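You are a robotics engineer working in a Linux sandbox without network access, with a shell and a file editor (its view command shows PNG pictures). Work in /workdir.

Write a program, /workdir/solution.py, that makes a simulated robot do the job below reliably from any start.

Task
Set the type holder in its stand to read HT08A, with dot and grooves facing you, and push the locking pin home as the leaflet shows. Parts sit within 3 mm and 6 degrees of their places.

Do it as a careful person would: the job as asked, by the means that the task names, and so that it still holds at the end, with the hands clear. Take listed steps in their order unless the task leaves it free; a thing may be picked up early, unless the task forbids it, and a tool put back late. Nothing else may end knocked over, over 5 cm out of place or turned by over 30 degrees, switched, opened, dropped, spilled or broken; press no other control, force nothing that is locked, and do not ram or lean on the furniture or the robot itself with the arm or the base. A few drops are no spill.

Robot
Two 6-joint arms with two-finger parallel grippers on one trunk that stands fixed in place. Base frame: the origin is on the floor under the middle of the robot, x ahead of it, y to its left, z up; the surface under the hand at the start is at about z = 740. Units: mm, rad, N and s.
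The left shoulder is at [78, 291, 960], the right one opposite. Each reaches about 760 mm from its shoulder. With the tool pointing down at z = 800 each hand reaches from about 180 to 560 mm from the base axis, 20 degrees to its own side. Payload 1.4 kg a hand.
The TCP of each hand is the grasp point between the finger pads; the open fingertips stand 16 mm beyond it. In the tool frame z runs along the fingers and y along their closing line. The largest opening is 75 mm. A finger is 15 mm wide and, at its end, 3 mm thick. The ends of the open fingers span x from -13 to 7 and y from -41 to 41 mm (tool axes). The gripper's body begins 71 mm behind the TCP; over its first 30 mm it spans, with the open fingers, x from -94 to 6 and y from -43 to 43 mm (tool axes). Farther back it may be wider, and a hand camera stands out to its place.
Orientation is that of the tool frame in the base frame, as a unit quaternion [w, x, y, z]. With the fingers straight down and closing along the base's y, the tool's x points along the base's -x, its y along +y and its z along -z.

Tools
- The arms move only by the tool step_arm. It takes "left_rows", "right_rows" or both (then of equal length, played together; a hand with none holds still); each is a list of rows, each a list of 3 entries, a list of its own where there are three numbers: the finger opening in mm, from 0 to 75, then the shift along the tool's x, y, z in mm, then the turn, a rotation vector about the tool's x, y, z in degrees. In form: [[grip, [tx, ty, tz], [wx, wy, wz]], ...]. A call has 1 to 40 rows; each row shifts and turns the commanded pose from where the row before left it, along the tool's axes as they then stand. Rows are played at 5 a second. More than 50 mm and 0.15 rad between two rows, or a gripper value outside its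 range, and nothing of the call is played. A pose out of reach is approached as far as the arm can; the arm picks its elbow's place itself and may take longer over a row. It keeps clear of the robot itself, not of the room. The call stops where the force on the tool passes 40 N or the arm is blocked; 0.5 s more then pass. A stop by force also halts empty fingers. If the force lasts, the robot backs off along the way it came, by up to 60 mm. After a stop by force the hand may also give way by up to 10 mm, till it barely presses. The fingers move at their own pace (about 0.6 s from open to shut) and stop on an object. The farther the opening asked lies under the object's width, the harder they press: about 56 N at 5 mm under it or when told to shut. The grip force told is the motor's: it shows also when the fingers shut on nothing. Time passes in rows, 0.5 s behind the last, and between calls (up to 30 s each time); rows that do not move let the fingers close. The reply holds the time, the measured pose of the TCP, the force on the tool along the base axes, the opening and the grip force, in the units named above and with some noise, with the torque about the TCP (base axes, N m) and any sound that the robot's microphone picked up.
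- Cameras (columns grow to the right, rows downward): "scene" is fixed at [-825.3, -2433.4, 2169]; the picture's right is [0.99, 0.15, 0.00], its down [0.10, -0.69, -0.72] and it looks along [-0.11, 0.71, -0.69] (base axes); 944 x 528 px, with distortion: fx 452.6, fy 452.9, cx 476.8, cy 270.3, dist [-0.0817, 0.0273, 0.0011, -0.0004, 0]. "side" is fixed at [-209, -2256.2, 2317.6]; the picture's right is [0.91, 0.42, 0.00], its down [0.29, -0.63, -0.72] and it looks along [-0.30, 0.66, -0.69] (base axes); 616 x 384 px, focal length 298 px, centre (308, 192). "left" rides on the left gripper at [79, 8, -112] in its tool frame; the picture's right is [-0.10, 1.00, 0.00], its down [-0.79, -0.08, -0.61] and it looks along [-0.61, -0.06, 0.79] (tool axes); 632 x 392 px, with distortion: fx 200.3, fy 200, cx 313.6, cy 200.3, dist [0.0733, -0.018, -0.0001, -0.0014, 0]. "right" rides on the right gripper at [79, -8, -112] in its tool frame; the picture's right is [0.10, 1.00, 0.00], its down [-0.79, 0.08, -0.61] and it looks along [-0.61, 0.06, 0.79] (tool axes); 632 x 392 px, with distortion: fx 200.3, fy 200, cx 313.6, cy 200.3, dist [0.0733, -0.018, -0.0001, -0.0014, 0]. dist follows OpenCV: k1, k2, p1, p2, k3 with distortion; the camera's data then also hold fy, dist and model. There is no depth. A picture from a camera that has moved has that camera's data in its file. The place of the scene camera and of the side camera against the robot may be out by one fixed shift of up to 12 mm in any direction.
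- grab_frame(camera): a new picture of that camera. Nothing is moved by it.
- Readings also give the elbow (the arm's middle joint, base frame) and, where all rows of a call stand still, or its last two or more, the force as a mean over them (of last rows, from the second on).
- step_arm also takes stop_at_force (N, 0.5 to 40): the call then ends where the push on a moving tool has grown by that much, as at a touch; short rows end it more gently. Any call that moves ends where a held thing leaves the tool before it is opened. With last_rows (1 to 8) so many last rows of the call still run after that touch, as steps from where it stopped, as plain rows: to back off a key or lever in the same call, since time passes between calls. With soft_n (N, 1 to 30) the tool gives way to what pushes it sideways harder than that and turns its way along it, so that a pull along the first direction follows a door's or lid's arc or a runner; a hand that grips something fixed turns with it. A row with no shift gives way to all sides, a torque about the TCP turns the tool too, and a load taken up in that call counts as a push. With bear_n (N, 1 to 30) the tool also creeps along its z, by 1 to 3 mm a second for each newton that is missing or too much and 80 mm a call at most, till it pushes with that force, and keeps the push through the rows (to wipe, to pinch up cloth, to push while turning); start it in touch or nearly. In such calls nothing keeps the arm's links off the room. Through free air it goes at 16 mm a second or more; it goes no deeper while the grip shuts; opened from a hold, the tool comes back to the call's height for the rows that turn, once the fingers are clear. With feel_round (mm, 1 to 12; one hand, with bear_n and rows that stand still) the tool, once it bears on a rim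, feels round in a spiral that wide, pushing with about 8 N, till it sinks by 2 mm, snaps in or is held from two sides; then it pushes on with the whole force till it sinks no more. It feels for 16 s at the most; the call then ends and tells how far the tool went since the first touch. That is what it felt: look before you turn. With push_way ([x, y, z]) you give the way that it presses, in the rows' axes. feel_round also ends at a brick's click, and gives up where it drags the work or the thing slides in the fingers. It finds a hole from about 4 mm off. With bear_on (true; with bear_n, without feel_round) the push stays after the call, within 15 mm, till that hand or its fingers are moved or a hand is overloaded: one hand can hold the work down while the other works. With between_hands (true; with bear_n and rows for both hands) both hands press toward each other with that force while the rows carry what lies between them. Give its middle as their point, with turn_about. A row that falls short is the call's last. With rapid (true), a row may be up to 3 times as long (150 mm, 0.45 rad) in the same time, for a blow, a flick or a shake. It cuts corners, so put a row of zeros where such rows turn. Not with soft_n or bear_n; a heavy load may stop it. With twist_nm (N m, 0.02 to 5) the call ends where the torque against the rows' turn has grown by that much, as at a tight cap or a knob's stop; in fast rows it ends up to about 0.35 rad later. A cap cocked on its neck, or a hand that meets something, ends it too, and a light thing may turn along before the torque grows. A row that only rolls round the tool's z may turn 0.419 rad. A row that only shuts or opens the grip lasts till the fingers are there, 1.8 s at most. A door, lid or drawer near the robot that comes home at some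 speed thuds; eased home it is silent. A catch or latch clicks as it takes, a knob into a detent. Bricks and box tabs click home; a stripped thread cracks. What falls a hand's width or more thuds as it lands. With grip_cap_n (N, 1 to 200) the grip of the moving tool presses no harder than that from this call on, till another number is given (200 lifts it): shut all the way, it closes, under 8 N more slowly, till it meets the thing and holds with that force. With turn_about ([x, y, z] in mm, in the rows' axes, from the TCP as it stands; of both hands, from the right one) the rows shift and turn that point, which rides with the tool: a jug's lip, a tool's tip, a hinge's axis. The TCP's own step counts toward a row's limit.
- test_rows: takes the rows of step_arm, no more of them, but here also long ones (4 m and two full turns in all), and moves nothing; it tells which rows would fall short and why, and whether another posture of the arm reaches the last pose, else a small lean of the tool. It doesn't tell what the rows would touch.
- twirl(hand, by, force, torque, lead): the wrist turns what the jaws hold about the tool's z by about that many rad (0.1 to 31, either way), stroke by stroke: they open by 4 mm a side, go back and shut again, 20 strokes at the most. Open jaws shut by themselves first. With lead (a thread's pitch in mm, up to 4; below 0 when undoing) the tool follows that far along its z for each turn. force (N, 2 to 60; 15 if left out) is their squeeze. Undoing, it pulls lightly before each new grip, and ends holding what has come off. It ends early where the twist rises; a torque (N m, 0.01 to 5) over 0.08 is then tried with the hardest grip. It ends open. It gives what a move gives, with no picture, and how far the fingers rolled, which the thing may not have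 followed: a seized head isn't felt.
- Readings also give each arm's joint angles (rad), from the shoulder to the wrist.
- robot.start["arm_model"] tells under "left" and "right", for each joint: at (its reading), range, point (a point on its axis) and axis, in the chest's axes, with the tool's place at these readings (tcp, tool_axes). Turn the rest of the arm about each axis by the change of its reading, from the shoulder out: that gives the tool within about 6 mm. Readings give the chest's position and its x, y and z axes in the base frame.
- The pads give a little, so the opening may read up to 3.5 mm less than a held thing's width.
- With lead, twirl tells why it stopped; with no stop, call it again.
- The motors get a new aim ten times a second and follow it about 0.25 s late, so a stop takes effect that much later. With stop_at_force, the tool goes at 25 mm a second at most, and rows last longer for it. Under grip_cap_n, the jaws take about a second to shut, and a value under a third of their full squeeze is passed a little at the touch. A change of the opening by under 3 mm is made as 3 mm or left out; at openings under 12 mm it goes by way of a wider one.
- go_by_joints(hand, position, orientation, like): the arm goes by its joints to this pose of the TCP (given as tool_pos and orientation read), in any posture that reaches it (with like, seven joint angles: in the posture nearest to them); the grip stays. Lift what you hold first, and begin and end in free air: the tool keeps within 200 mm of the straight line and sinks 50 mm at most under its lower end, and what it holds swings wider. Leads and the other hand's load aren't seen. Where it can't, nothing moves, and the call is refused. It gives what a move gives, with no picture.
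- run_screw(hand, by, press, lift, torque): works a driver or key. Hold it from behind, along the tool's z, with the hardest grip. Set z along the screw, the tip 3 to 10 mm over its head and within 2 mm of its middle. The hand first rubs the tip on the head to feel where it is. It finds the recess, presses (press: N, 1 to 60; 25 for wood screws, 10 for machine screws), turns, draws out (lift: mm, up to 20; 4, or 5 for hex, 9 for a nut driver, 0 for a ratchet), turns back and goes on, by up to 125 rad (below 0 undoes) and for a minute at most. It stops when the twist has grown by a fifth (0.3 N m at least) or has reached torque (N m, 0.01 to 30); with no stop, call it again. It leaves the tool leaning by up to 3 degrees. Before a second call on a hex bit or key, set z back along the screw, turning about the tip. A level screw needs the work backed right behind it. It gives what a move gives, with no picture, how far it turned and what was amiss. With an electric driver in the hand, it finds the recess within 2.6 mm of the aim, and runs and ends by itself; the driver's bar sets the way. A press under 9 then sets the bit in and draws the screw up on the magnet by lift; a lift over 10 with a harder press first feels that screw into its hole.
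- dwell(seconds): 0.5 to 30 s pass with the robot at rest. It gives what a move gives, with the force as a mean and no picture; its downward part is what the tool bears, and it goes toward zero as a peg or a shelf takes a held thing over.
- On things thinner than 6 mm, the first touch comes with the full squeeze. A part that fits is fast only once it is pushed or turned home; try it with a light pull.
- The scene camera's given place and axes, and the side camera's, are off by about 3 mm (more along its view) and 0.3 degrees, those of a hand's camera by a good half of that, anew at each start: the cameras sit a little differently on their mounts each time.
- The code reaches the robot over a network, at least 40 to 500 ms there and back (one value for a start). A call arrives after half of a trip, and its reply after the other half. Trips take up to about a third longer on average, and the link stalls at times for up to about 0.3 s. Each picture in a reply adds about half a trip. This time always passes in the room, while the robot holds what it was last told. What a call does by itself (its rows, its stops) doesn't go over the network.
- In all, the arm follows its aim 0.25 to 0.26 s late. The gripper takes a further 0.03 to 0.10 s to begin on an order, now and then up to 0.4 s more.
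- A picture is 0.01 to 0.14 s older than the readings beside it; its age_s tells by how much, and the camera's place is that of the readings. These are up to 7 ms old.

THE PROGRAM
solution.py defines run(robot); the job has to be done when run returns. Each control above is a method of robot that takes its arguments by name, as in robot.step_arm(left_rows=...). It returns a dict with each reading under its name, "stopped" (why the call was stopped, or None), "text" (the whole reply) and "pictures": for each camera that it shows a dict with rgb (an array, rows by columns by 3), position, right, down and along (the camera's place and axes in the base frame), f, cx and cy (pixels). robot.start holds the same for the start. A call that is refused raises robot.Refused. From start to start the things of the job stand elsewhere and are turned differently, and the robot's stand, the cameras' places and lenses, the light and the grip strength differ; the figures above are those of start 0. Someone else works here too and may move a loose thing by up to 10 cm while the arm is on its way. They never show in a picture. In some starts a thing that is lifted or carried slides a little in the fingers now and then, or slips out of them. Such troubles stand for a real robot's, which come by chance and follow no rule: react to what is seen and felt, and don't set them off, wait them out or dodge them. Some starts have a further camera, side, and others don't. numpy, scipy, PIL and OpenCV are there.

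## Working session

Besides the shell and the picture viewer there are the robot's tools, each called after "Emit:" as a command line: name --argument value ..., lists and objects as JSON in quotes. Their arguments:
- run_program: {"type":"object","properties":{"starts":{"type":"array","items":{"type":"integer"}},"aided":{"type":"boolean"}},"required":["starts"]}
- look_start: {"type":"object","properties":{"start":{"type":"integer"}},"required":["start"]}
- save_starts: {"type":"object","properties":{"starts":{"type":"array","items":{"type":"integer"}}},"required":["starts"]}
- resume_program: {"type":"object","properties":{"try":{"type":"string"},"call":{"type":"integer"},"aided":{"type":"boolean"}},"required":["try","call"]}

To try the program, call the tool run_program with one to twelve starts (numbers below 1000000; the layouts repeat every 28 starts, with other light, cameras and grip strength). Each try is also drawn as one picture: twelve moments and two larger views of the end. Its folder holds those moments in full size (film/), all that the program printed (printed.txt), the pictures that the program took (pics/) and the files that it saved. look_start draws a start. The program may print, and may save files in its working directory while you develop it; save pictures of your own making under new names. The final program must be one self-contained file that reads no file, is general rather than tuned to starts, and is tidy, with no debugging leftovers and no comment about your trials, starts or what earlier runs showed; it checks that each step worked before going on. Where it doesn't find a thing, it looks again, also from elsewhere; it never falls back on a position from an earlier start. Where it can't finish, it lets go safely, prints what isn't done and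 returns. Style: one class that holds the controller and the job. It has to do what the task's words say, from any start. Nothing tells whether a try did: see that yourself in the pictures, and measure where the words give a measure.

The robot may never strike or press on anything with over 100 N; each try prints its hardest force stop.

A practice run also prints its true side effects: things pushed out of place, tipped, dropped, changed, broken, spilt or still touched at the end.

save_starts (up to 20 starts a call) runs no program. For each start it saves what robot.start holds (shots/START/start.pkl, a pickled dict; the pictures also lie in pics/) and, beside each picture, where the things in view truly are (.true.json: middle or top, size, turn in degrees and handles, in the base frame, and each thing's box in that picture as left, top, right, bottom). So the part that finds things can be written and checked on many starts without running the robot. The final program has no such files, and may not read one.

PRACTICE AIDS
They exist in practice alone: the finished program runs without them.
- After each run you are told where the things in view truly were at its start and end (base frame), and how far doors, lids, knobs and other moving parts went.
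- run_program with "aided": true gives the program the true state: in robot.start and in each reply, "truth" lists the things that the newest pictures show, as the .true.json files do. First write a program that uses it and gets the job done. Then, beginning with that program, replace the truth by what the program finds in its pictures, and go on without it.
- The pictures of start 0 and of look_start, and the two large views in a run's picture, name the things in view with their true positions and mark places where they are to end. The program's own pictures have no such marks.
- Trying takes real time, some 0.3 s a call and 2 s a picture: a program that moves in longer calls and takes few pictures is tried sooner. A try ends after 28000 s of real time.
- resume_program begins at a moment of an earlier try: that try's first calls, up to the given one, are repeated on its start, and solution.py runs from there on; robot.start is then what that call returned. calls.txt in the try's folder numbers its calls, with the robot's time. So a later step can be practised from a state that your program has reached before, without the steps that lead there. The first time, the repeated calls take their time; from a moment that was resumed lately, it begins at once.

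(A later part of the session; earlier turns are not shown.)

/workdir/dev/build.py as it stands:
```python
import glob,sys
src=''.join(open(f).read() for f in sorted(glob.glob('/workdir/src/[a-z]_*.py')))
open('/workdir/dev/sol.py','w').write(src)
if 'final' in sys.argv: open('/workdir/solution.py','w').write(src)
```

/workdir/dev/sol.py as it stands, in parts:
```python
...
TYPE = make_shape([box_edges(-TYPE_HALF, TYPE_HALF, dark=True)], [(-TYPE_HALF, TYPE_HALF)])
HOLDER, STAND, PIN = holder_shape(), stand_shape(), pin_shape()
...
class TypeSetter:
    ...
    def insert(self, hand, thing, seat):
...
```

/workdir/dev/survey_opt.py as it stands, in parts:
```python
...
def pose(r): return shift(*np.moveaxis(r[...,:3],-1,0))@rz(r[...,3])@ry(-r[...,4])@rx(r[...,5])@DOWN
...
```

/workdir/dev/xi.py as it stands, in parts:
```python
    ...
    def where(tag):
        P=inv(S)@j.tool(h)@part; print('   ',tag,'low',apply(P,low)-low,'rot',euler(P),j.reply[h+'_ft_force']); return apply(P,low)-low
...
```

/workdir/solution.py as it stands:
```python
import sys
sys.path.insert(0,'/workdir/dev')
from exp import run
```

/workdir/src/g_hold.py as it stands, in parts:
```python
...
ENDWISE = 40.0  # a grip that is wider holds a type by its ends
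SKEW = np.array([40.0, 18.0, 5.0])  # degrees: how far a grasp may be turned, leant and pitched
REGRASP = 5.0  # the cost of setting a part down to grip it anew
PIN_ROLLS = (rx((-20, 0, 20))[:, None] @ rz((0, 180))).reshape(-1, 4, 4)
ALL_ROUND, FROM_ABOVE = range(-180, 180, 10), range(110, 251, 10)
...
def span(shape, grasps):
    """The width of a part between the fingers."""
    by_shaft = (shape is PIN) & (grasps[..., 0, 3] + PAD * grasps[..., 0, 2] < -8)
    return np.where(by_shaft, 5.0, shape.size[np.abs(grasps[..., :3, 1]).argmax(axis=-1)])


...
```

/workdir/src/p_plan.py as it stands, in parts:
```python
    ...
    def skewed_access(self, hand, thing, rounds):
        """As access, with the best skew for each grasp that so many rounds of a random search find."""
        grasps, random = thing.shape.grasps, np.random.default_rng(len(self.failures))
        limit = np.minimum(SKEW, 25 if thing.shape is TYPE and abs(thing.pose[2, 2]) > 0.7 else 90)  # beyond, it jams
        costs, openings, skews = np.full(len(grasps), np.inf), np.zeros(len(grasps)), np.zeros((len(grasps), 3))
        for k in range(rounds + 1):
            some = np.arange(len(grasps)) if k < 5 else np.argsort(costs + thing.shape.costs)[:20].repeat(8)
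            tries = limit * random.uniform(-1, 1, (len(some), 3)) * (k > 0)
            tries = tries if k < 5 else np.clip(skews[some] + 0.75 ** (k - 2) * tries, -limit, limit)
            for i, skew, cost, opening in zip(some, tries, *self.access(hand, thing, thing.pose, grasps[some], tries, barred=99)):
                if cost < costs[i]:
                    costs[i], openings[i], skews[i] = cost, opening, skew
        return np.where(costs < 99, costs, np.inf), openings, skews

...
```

```bash
cd /workdir && python3 - <<'E'
import sys; sys.path.insert(0,'dev'); from sub import sub
f='src/p_plan.py'
sub(f,'''        limit = np.minimum(SKEW, 25 if thing.shape is TYPE and abs(thing.pose[2, 2]) > 0.7 else 90)  # beyond, it jams
''','''        stubby = {id(PIN): span(PIN, grasps) > 5, id(TYPE): abs(thing.pose[2, 2]) > 0.7}.get(id(thing.shape), False)
''')
s=open(f).read()
s=s.replace('''        stubby = {id(PIN): span(PIN, grasps) > 5, id(TYPE): abs(thing.pose[2, 2]) > 0.7}.get(id(thing.shape), False)
''','''        stubby = span(thing.shape, grasps) > (5 if thing.shape is PIN or thing.shape is TYPE and thing.pose[2, 2] > 0.7 else 99)
        limits = np.minimum(SKEW, np.where(stubby, JAMMING, 90)[:, None])
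''')
s=s.replace('''            tries = limit * random.uniform(-1, 1, (len(some), 3)) * (k > 0)
            tries = tries if k < 5 else np.clip(skews[some] + 0.75 ** (k - 2) * tries, -limit, limit)
''','''            tries = limits[some] * random.uniform(-1, 1, (len(some), 3)) * (k > 0)
            tries = tries if k < 5 else np.clip(skews[some] + 0.75 ** (k - 2) * tries, -limits[some], limits[some])
''')
open(f,'w').write(s)
sub('src/g_hold.py','''leant and pitched
''','''leant and pitched
JAMMING = 22.0  # degrees: turned by much more, a standing type or the pin's head jams between the fingers
''')
E
python3 dev/build.py
```

```text
(no output)
```

Emit:
run_program --starts '[21,49,35,55]'

```text
start 21: the program ran to its end; ended at 966 s after 456 calls; force stops 0; side effects: none; picture: runs/081_start21/film.png
truly, at the start (base frame, mm): type holder middle [469.0, 91.0, 773.0], turned -108.0 degrees; figure eight type middle [244.0, -30.0, 761.0], turned 129.0 degrees; letter a type middle [401.0, 105.0, 769.0], turned -122.0 degrees; letter h type middle [188.0, 67.0, 761.0], turned 175.0 degrees; figure zero type middle [317.0, 291.0, 761.0], turned 89.0 degrees; letter t type middle [476.0, 294.0, 761.0], turned -64.0 degrees; locking pin middle [198.0, 152.0, 745.0], turned 106.0 degrees; large collet middle [265.0, -395.0, 760.0], turned -90.0 degrees; small collet middle [265.0, -330.0, 760.0], turned -90.0 degrees; chuck body middle [355.0, -268.0, 779.0], turned -90.0 degrees; medium collet middle [265.0, -265.0, 760.0], turned -90.0 degrees; knurled nut middle [270.0, -475.0, 752.0], turned -90.0 degrees; chuck body middle [425.0, -268.0, 779.0], turned -90.0 degrees; letter v type middle [267.0, 169.0, 767.0], turned -90.0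 degrees; chuck block middle [425.0, -268.0, 755.0], turned -90.0 degrees; holder block middle [450.0, 200.0, 759.0], turned -90.0 degrees
truly, at the end (base frame, mm): type holder middle [420.0, 51.0, 784.0], turned -91.0 degrees; figure eight type middle [420.0, 34.0, 818.0], turned -91.0 degrees; letter a type middle [420.0, 16.0, 818.0], turned -91.0 degrees; letter h type middle [420.0, 84.0, 818.0], turned -91.0 degrees; figure zero type middle [420.0, 50.0, 818.0], turned -92.0 degrees; letter t type middle [420.0, 68.0, 818.0], turned -91.0 degrees; locking pin middle [413.0, 39.0, 805.0], turned -91.0 degrees; large collet middle [265.0, -395.0, 760.0], turned -90.0 degrees; small collet middle [265.0, -330.0, 760.0], turned -90.0 degrees; chuck body middle [355.0, -268.0, 779.0], turned -90.0 degrees; medium collet middle [265.0, -265.0, 760.0], turned -90.0 degrees; chuck body middle [425.0, -268.0, 779.0], turned -90.0 degrees; knurled nut middle [270.0, -475.0, 752.0], turned -90.0 degrees; chuck block middle [425.0, -268.0, 755.0], turned -90.0 degrees; chuck body middle [495.0, -268.0, 779.0], turned -90.0 degrees; holder block middle [450.0, 200.0, 759.0], turned -90.0 degrees

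start 49: the program ran to its end; ended at 945 s after 401 calls; force stops 0; side effects: none; picture: runs/081_start49/film.png
truly, at the start (base frame, mm): type holder middle [469.0, 91.0, 773.0], turned -108.0 degrees; figure eight type middle [244.0, -30.0, 761.0], turned 129.0 degrees; letter a type middle [401.0, 105.0, 769.0], turned -122.0 degrees; letter h type middle [188.0, 67.0, 761.0], turned 175.0 degrees; figure zero type middle [317.0, 291.0, 761.0], turned 89.0 degrees; letter t type middle [476.0, 294.0, 761.0], turned -64.0 degrees; locking pin middle [198.0, 152.0, 745.0], turned 106.0 degrees; letter x type middle [267.0, 77.0, 767.0], turned -90.0 degrees; letter v type middle [267.0, 169.0, 767.0], turned -90.0 degrees; letter m type middle [313.0, 123.0, 767.0], turned -90.0 degrees; pin rest middle [300.0, -95.0, 752.0], turned -90.0 degrees; type block middle [290.0, 100.0, 748.0], turned -90.0 degrees; holder block middle [450.0, 200.0, 759.0], turned -90.0 degrees; medium collet middle [265.0, -265.0, 760.0], turned -90.0 degrees; chuck body middle [355.0, -268.0, 779.0], turned -90.0 degrees; chuck body middle [425.0, -268.0, 779.0], turned -90.0 degrees
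truly, at the end (base frame, mm): type holder middle [420.0, 51.0, 784.0], turned -91.0 degrees; figure eight type middle [420.0, 34.0, 818.0], turned -90.0 degrees; letter a type middle [420.0, 17.0, 818.0], turned -92.0 degrees; letter h type middle [421.0, 84.0, 818.0], turned -91.0 degrees; figure zero type middle [420.0, 50.0, 818.0], turned -91.0 degrees; letter t type middle [421.0, 68.0, 818.0], turned -91.0 degrees; locking pin middle [413.0, 39.0, 805.0], turned -91.0 degrees; large collet middle [265.0, -395.0, 760.0], turned -90.0 degrees; small collet middle [265.0, -330.0, 760.0], turned -90.0 degrees; chuck body middle [355.0, -268.0, 779.0], turned -90.0 degrees; medium collet middle [265.0, -265.0, 760.0], turned -90.0 degrees; chuck body middle [425.0, -268.0, 779.0], turned -90.0 degrees; knurled nut middle [270.0, -475.0, 752.0], turned -90.0 degrees; chuck block middle [425.0, -268.0, 755.0], turned -90.0 degrees; letter v type middle [267.0, 169.0, 767.0], turned -90.0 degrees; chuck body middle [495.0, -268.0, 779.0], turned -90.0 degrees

start 35: the program ran to its end; ended at 999 s after 514 calls; force stops 0; side effects: none; picture: runs/081_start35/film.png
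truly, at the start (base frame, mm): type holder middle [494.0, 79.0, 758.0], turned 48.0 degrees; figure eight type middle [521.0, 253.0, 761.0], turned 82.0 degrees; letter a type middle [508.0, 294.0, 761.0], turned -108.0 degrees; letter h type middle [510.0, 181.0, 747.0], turned 88.0 degrees; figure zero type middle [346.0, 123.0, 761.0], turned 161.0 degrees; letter t type middle [366.0, 315.0, 761.0], turned 8.0 degrees; locking pin middle [372.0, 11.0, 745.0], turned -72.0 degrees; letter v type middle [417.0, 270.0, 767.0], turned -91.0 degrees; letter x type middle [415.0, 178.0, 767.0], turned -94.0 degrees; letter m type middle [462.0, 223.0, 767.0], turned -91.0 degrees; type block middle [438.0, 201.0, 748.0], turned -91.0 degrees; medium collet middle [415.0, -165.0, 760.0], turned -90.0 degrees; pin rest middle [450.0, 5.0, 752.0], turned -90.0 degrees; small collet middle [415.0, -230.0, 760.0], turned -90.0 degrees; holder block middle [600.0, 300.0, 759.0], turned -90.0 degrees; chuck body middle [505.0, -168.0, 779.0], turned -90.0 degrees
truly, at the end (base frame, mm): type holder middle [570.0, 151.0, 784.0], turned -90.0 degrees; figure eight type middle [570.0, 133.0, 818.0], turned -90.0 degrees; letter a type middle [570.0, 117.0, 818.0], turned -90.0 degrees; letter h type middle [570.0, 184.0, 818.0], turned -90.0 degrees; figure zero type middle [570.0, 151.0, 818.0], turned -90.0 degrees; letter t type middle [570.0, 167.0, 818.0], turned -91.0 degrees; locking pin middle [563.0, 139.0, 805.0], turned -91.0 degrees; knurled nut middle [420.0, -375.0, 752.0], turned -90.0 degrees; large collet middle [415.0, -295.0, 760.0], turned -90.0 degrees; letter v type middle [417.0, 270.0, 767.0], turned -91.0 degrees; small collet middle [415.0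, -230.0, 760.0], turned -90.0 degrees; letter x type middle [415.0, 178.0, 767.0], turned -94.0 degrees; letter m type middle [462.0, 223.0, 767.0], turned -91.0 degrees; type block middle [438.0, 201.0, 748.0], turned -91.0 degrees; medium collet middle [415.0, -165.0, 760.0], turned -90.0 degrees; chuck body middle [505.0, -168.0, 779.0], turned -90.0 degrees

start 55: the program ran to its end; ended at 992 s after 551 calls; force stops 0; side effects: none; picture: runs/081_start55/film.png
truly, at the start (base frame, mm): type holder middle [349.0, 41.0, 773.0], turned -112.0 degrees; figure eight type middle [633.0, 109.0, 761.0], turned -109.0 degrees; letter a type middle [525.0, 182.0, 761.0], turned 95.0 degrees; letter h type middle [344.0, -57.0, 761.0], turned -154.0 degrees; figure zero type middle [402.0, -46.0, 761.0], turned 108.0 degrees; letter t type middle [413.0, -126.0, 761.0], turned 26.0 degrees; locking pin middle [494.0, -160.0, 745.0], turned 26.0 degrees; letter x type middle [417.0, 77.0, 767.0], turned -90.0 degrees; letter v type middle [417.0, 169.0, 767.0], turned -90.0 degrees; letter m type middle [463.0, 123.0, 767.0], turned -90.0 degrees; type block middle [440.0, 100.0, 748.0], turned -90.0 degrees; medium collet middle [415.0, -265.0, 760.0], turned -90.0 degrees; pin rest middle [488.0, -77.0, 752.0], turned -119.0 degrees; chuck body middle [505.0, -268.0, 779.0], turned -90.0 degrees; small collet middle [415.0, -330.0, 760.0], turned -90.0 degrees; large collet middle [415.0, -395.0, 760.0], turned -90.0 degrees
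truly, at the end (base frame, mm): type holder middle [570.0, 51.0, 784.0], turned -90.0 degrees; figure eight type middle [570.0, 34.0, 818.0], turned -90.0 degrees; letter a type middle [570.0, 17.0, 818.0], turned -90.0 degrees; letter h type middle [569.0, 85.0, 818.0], turned -90.0 degrees; figure zero type middle [570.0, 51.0, 818.0], turned -90.0 degrees; letter t type middle [570.0, 68.0, 818.0], turned -91.0 degrees; locking pin middle [562.0, 40.0, 805.0], turned -90.0 degrees; large collet middle [415.0, -395.0, 760.0], turned -90.0 degrees; small collet middle [415.0, -330.0, 760.0], turned -90.0 degrees; medium collet middle [415.0, -265.0, 760.0], turned -90.0 degrees; knurled nut middle [420.0, -475.0, 752.0], turned -90.0 degrees; chuck body middle [505.0, -268.0, 779.0], turned -90.0 degrees; letter v type middle [417.0, 169.0, 767.0], turned -90.0 degrees; chuck body middle [575.0, -268.0, 779.0], turned -90.0 degrees; chuck block middle [575.0, -268.0, 755.0], turned -90.0 degrees; letter m type middle [463.0, 123.0, 767.0], turned -90.0 degrees
```

```bash
cd /workdir && for s in 21 49 35 55; do ./S $s 26 170; done
```

```text
runs/081_start21
[62 t118] stock holder:0.68 pin:0.69 T:0.69 8:0.74 A:0.59 M:0.76 V:0.79 X:0.78 0:0.77? H:0.59 unread 0 stand [408.18  47.91 740.11] [  0.2    0.04 -90.1 ]
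[62 t118] plan A right c14.3 o30 [-0. -3.  0.] rest [ 420.  -120.   761.5] [  0.   0. 180.]
[208 t432]   inspect 0 True a0.77 e138 [303.14 289.73 760.98] [ 0.07 -0.14 90.1 ]
[324 t663] plan pin left c37.2 o33 SKEW[31. -3.  3.] [-47.   0.   5.] rest [520.     8.02 747.66] [  0.   -2.9 -90. ]
[328 t691] !! the left arm stopped short: out of reach
[331 t696] plan pin left c35.7 o27 SKEW[19. -4. -4.] [-32.    -1.71   4.7 ] rest [ 411.53 -128.47  747.66] [   0.    -2.9 -135. ]
[341 t729] !! the left arm stopped short: stopped in row 5 (left hand): the held thing left the tool; the commanded pose is now the measured one
[355 t756]   find pin [166.83 172.72 746.49] [  0.67  -1.43 124.93] unread 0
[355 t756] plan pin left c34.7 o24 SKEW[-5.  1. -1.] [-47.    -1.71   4.7 ] rest [ 411.53 -128.47  747.66] [   0.    -2.9 -135. ]
[456 t966] end 641
runs/081_start49
[62 t133] stock holder:0.64 pin:0.69 T:0.74 8:0.67 A:0.65 M:0.79 V:0.80 X:0.79 0:0.80? H:0.60 unread 0 stand [407.94  47.95 740.  ] [  0.14  -0.01 -90.01]
[62 t133] plan A right c14.3 o30 [-0. -3.  0.] rest [ 420.  -120.   761.5] [  0.   0. 180.]
[199 t467]   inspect 0 True a0.80 e128 [302.78 289.19 761.01] [ 0.02 -0.09 89.34]
[315 t728] plan pin left c35.5 o33 SKEW[30.  0.  1.] [-47.   0.   5.] rest [240.   228.02 747.66] [  0.   -2.9 -90. ]
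[320 t763] !! the left arm stopped short: out of reach
[323 t769] plan pin left c35.6 o27 SKEW[19. -4. -5.] [-32.    -1.71   4.7 ] rest [ 411.53 -128.47  747.66] [   0.    -2.9 -135. ]
[401 t945] end 613
runs/081_start35
[62 t108] stock holder:0.65 pin:0.63 T:0.78 A:0.71 X:0.81 V:0.74 M:0.77 8:0.78 0:0.79? H:0.72 unread 0 stand [570.84 146.07 738.87] [ -0.1    0.15 -90.31]
[62 t108] plan holder right c49.3 o58 SKEW[ 15. -13.   3.] [-36.   -6.  -13.5] rest [520. -60. 787.] [135.  90.   0.]
[81 t177] plan NONE holder [512.99 -54.65 870.91] [-80.34  80.41 145.32]
[81 t177] plan holder right c99.0 oinf [-35.92  -6.52 -13.5 ] rest ANY
[81 t177] !! lay_down
[101 t244]   find holder [607.84   4.03 752.42] [-89.65  -0.21  20.59] unread 0
[101 t244] plan holder left c30.8 o43 [-36.   -6.  -13.5] rest [520.  40. 787.] [-180.   90.    0.]
[180 t391] plan H left c38.8 o30 [-0. -3. 11.] rest [520.  40. 747.] [-90.   0. 135.]
[208 t438] plan H right c21.8 o30 [-0. -3. 18.] rest [ 380.  -100.   761.5] [   0.    0. -135.]
[292 t597] plan T left c16.7 oinf [ 0.29 -1.6  15.18] rest [460.  380.  761.5] [  0.   0. -90.]
[350 t701]   inspect 0 True a0.79 e145 [346.4  121.69 760.68] [  0.02   0.03 160.71]
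[514 t999] end 625
runs/081_start55
[62 t107] stock holder:0.58 pin:0.63 M:0.71 H:0.72 V:0.74 T:0.70 A:0.63 0:0.71 X:0.72 8:0.69 unread 0 stand [561.36  38.95 739.86] [ -0.44   0.14 -91.35]
[126 t244] plan H left c12.6 oinf [-0.11  0.07  9.87] rest [480.  300.  761.5] [  0.   0. -90.]
[173 t331] plan T right c18.2 o30 [-3.  0.  0.] rest [ 360.  -140.   761.5] [  0.   0. -45.]
[234 t434] plan 0 right c18.4 o30 [0. 3. 0.] rest [360.  -60.  761.5] [   0.    0. -135.]
[300 t554] plan 8 left c25.3 o36 SKEW[ 6. 18.  2.] [ 3. -0. 15.] rest [480.  300.  761.5] [ 0.  0. 90.]
[367 t680] plan A left c18.7 o30 [0. 0. 0.] rest [480.  300.  761.5] [ 0.  0. 90.]
[424 t783] plan pin right c20.3 o30 [6. 0. 4.] rest [360.   -88.02 747.66] [ 0.  -2.9 90. ]
[494 t897]   bore False calls 21 [-5.1 -2.5 -20.3]
[495 t901] !! the pin didn't go in
[551 t992] end 656
```

View /workdir/runs/081_start49/film.png

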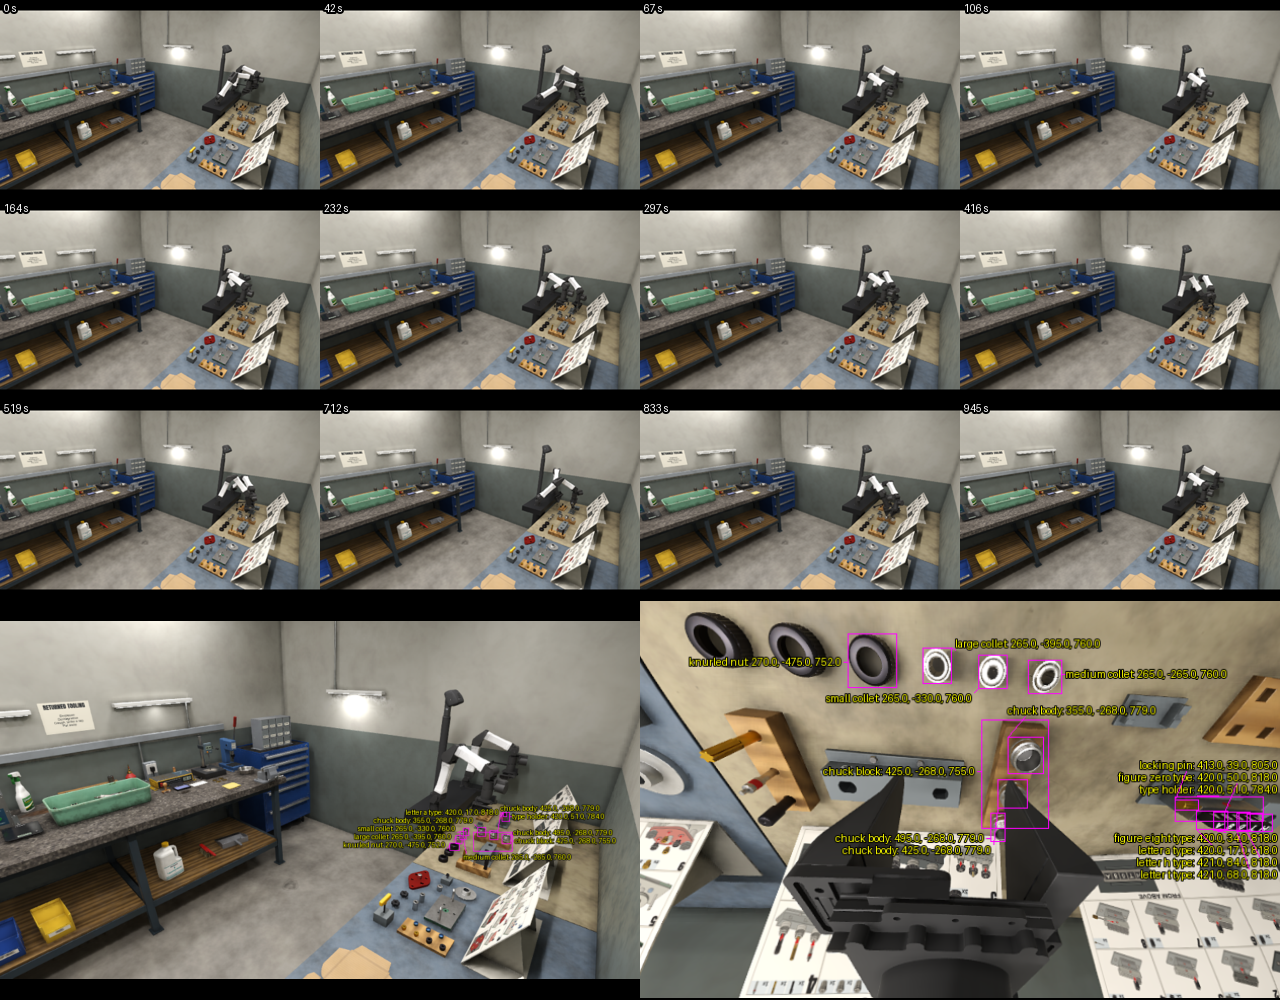

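```bash
cd /workdir && cat src/a_geom.py; sed -n '1,/^USUAL_ERRORS/p' src/b_cam.py; cat dev/build.py
```

```text
"""Sets the type holder in its stand to read HT08A and locks it with the pin."""
from contextlib import contextmanager
from functools import lru_cache
from itertools import combinations, product

import cv2
import numpy as np
from scipy import ndimage, sparse
from scipy.linalg import hadamard
from scipy.spatial import ConvexHull, cKDTree
from scipy.spatial.transform import Rotation

TABLE = 740.0
SHOULDER_Z = 960.0
HANDS = ("left", "right")
EX, EY, EZ = np.eye(3)


class Record:
    """Named values that belong together."""

    def __init__(self, **values):
        vars(self).update(values)


# ---------------------------------------------------------------- frames

def unit(v):
    v = np.asarray(v, float)
    return v / (np.linalg.norm(v, axis=-1, keepdims=True) + 1e-12)


def norm(v):
    return np.linalg.norm(v, axis=-1)


def shift(x=0.0, y=0.0, z=0.0):
    x, y, z = np.broadcast_arrays(x, y, z)
    M = np.zeros(x.shape + (4, 4)) + np.eye(4)
    M[..., 0, 3], M[..., 1, 3], M[..., 2, 3] = x, y, z
    return M


def spin(axis, angle):
    """Turn(s) by angle (rad) about coordinate axis 0, 1 or 2."""
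    angle = np.asarray(angle, float)
    i, j = (axis + 1) % 3, (axis + 2) % 3
    M = np.zeros(angle.shape + (4, 4)) + np.eye(4)
    M[..., i, i] = M[..., j, j] = np.cos(angle)
    M[..., j, i] = np.sin(angle)
    M[..., i, j] = -np.sin(angle)
    return M


def rx(degrees):
    return spin(0, np.radians(degrees))


def ry(degrees):
    return spin(1, np.radians(degrees))


def rz(degrees):
    return spin(2, np.radians(degrees))


def frame(R, p=(0, 0, 0)):
    M = np.eye(4)
    M[:3, :3], M[:3, 3] = R, p
    return M


def axes_frame(axes, p):
    u, _, v = np.linalg.svd(np.array(axes, float).T)
    return frame(u @ v, p)


def rotation(vector):
    return cv2.Rodrigues(np.array(vector, float).reshape(3, 1))[0]


def rotation_vector(R):
    return Rotation.from_matrix(R[..., :3, :3]).as_rotvec()


def angle_between(A, B):
    """Degrees of turn between frames."""
    trace = np.sum(A[..., :3, :3] * B[..., :3, :3], axis=(-1, -2))
    return np.degrees(np.arccos(np.clip((trace - 1) / 2, -1, 1)))


def inv(M):
    return np.linalg.inv(M)


def apply(M, P):
    return np.asarray(P, float) @ np.swapaxes(M[..., :3, :3], -1, -2) + (
        M[:3, 3] if M.ndim == 2 else M[..., None, :3, 3])


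def twisted(M, x):
    """M shifted by x[:3] and turned about its own origin by x[3:], both in base axes."""
    return frame(rotation(x[3:6]) @ M[:3, :3], M[:3, 3] + x[:3])


def twist_between(A, B):
    return np.r_[B[:3, 3] - A[:3, 3], rotation_vector(B[:3, :3] @ A[:3, :3].T)]


def between(A, B, count):
    """So many frames evenly on the way from A to B, the last being B."""
    return [twisted(A, twist_between(A, B) * i / count) for i in range(1, count + 1)]


def leaning(x, y, z, yaw=0, forward=0, sideways=0):
    """Tool pose(s) with the fingers down, leaning forward and sideways, then turned."""
    return shift(x, y, z) @ rz(yaw) @ ry(-np.asarray(forward)) @ rx(sideways) @ ry(180)


def lattice(*ranges):
    return np.stack(np.meshgrid(*ranges, indexing="ij"), axis=-1).reshape(-1, len(ranges))


def skew(w):
    return np.cross(np.eye(3), w[..., None, :])


# ---------------------------------------------------------------- the arms

JOINT_AXES = (2, 1, 1, 1, 0, 2)


def arm_geometry(model):
    """Link offsets and joint ranges of an arm; every joint is zero with the arm straight up."""
    used = [0, 1, 3, 4, 5, 6]
    point = np.array(model["point"])[used] + SHOULDER_Z * EZ
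    axis = unit(np.array(model["axis"])[used])
    tool = axes_frame(model["tool_axes"], np.array(model["tcp"]) + SHOULDER_Z * EZ)
    wrist = point[4] + axis[4] * ((point[5] - point[4]) @ axis[4])
    lengths = norm(np.diff(np.vstack([point[1:4], wrist]), axis=0))
    links = [np.r_[point[0, :2], point[1, 2]], norm((point[1] - point[0])[:2]) * EX,
             *(lengths[:, None] * EZ), 0 * EZ, -apply(inv(tool), wrist)]
    arm = Record(links=np.array(links), limits=np.tile([-9.0, 9.0], (6, 1)))
    q = solve_joints(arm, tool)[0]
    sign = np.sign(np.sum(joint_axes(link_frames(arm, q)) * axis, axis=1))
    play = np.array(model["range"])[used] - np.array(model["at"])[used, None]
    arm.limits = np.sort(q[:, None] + sign[:, None] * play, axis=1)
    arm.limits[2, 0] = 0.25  # a straight elbow can't be steered
    return arm


def link_frames(arm, q):
    """The frames of the six joints and of the tool."""
    M, frames = np.eye(4), []
    for i, axis in enumerate(JOINT_AXES):
        M = M @ shift(*arm.links[i]) @ spin(axis, q[..., i])
        frames.append(M)
    return np.stack(frames + [M @ shift(*arm.links[6])], axis=-3)


def tool_pose(arm, q):
    return link_frames(arm, q)[..., 6, :, :]


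def joint_axes(frames):
    return np.stack([frames[..., i, :3, a] for i, a in enumerate(JOINT_AXES)], axis=-2)


def jacobian(frames, point):
    axes = joint_axes(frames)
    return np.vstack([np.cross(axes, point - frames[:6, :3, 3]).T, axes.T])


def solve_joints(arm, M):
    """Joint angles for tool pose(s) M and their margin (rad) to the limits, < 0 out of reach."""
    wrist = M[..., :3, 3] - M[..., :3, :3] @ arm.links[6] - arm.links[0]
    turn = np.arctan2(wrist[..., 1], wrist[..., 0])
    R = spin(2, -turn) @ M
    pitch = np.arctan2(R[..., 0, 2], R[..., 2, 2]) % (2 * np.pi)
    upper, fore, hand = arm.links[2:5, 2]
    out = norm(wrist[..., :2]) - arm.links[1, 0] - hand * np.sin(pitch)
    up = wrist[..., 2] - hand * np.cos(pitch)
    cosine = (out ** 2 + up ** 2 - upper ** 2 - fore ** 2) / (2 * upper * fore)
    elbow = np.arccos(np.clip(cosine, -1, 1))
    shoulder = np.arctan2(out, up) - np.arctan2(fore * np.sin(elbow), upper + fore * np.cos(elbow))
    q = np.stack([turn, shoulder, elbow, pitch - shoulder - elbow,
                  -np.arcsin(np.clip(R[..., 1, 2], -1, 1)),
                  np.arctan2(R[..., 1, 0], R[..., 1, 1])], axis=-1)
    margin = np.minimum(q - arm.limits[:, 0], arm.limits[:, 1] - q).min(axis=-1)
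    return q, np.minimum(margin, 4 * (0.97 - cosine))


def gravity_load(frames):
    """Rough torque (N m) of the arm's weight on each joint."""
    p = frames[:, :3, 3]
    masses = [(1.5, (p[1] + p[2]) / 2, 2), (1.0, (p[2] + p[3]) / 2, 3), (0.4, p[3], 4),
              (0.4, p[4], 5), (0.9, apply(frames[6], [-30, 0, -95]), 6)]
    axes = joint_axes(frames)
    return sum(9.81e-3 * kg * np.sum(np.cross(at - p[:6], -EZ) * axes, axis=1) * (np.arange(6) < n)
               for kg, at, n in masses)


def read_pose(reply, hand):
    w, x, y, z = reply[hand + "_orientation"]
    return frame(Rotation.from_quat([x, y, z, w]).as_matrix(), reply[hand + "_tool_pos"])


# ---------------------------------------------------------------- cameras

def camera_pose(picture):
    return axes_frame([picture["right"], picture["down"], picture["along"]], picture["position"])


def lens_of(picture):
    return Record(f=np.array([picture["f"], picture.get("fy", picture["f"])]),
                  centre=np.array([picture["cx"], picture["cy"]]),
                  dist=list(picture.get("dist", [0] * 5))[:4], size=picture["rgb"].shape[1::-1])


def distort(lens, x, y):
    k1, k2, p1, p2 = lens.dist
    r2 = x * x + y * y
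    gain = 1 + r2 * (k1 + k2 * r2)
    return (x * gain + 2 * p1 * x * y + p2 * (r2 + 2 * x * x),
            y * gain + 2 * p2 * x * y + p1 * (r2 + 2 * y * y))


def to_pixels(lens, Q):
    """Pixels of points in the camera's frame; far outside the picture if it can't see them."""
    z = np.maximum(Q[..., 2], 1e-3)
    x, y = np.clip(Q[..., 0] / z, -9, 9), np.clip(Q[..., 1] / z, -9, 9)
    uv = np.stack(distort(lens, x, y), axis=-1) * lens.f.astype(x.dtype) + lens.centre.astype(x.dtype)
    uv[(z < 1) | (x * x + y * y > 3.6)] = -1000
    return uv.astype(np.float32)


def project(view, P):
    return to_pixels(view.lens, (P - view.pose[:3, 3]) @ view.pose[:3, :3])


def to_rays(lens, uv):
    target = (np.asarray(uv, float) - lens.centre) / lens.f
    xy = target.copy()
    for _ in range(8):
        xy += 0.9 * (target - np.stack(distort(lens, xy[..., 0], xy[..., 1]), axis=-1))
    return np.concatenate([xy, np.ones(xy.shape[:-1] + (1,))], axis=-1)


def rays(view, uv):
    return unit(to_rays(view.lens, uv) @ view.pose[:3, :3].T)


def at_height(view, uv, z):
    d = rays(view, uv)
    return view.pose[:3, 3] + d * ((z - view.pose[2, 3]) / np.minimum(d[..., 2], -1e-3))[..., None]


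def sample(image, uv, how=cv2.INTER_LINEAR):
    """Picture values at any array of pixel places; 0 outside."""
    flat = np.asarray(uv, np.float32).reshape(-1, 2)
    padded = np.zeros((len(flat) // 512 * 512 + 512, 2), np.float32)
    padded[:len(flat)] = flat
    values = cv2.remap(image, padded.reshape(-1, 512, 2), None, how)
    return values.reshape((-1,) + image.shape[2:])[:len(flat)].reshape(uv.shape[:-1] + image.shape[2:])


def lookup(mask, uv):
    return sample(mask, uv, cv2.INTER_NEAREST)


def blur(image, sigma):
    return cv2.GaussianBlur(np.asarray(image, np.float32), (0, 0), sigma)


def erode(mask, size):
    return cv2.erode(mask.astype(np.uint8), np.ones((size, size), np.uint8))


def dilate(mask, size):
    return cv2.dilate(mask.astype(np.uint8), np.ones((size, size), np.uint8))


def peak_offset(before, peak, after):
    return 0.5 * (before - after) / (before - 2 * peak + after - 1e-9)


# ---------------------------------------------------------------- self-calibration
# An arm's errors, six numbers each: joint offsets, camera mount, sag under load, backlash and the place of its base.

USUAL_ERRORS = np.radians([0] * 12 + [0, 0.04, 0.02, 0.5, 0.5, 0.5] + [-0.06] * 6 + [0] * 6)
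import glob,sys
src=''.join(open(f).read() for f in sorted(glob.glob('/workdir/src/[a-z]_*.py')))
open('/workdir/dev/sol.py','w').write(src)
if 'final' in sys.argv: open('/workdir/solution.py','w').write(src)
```

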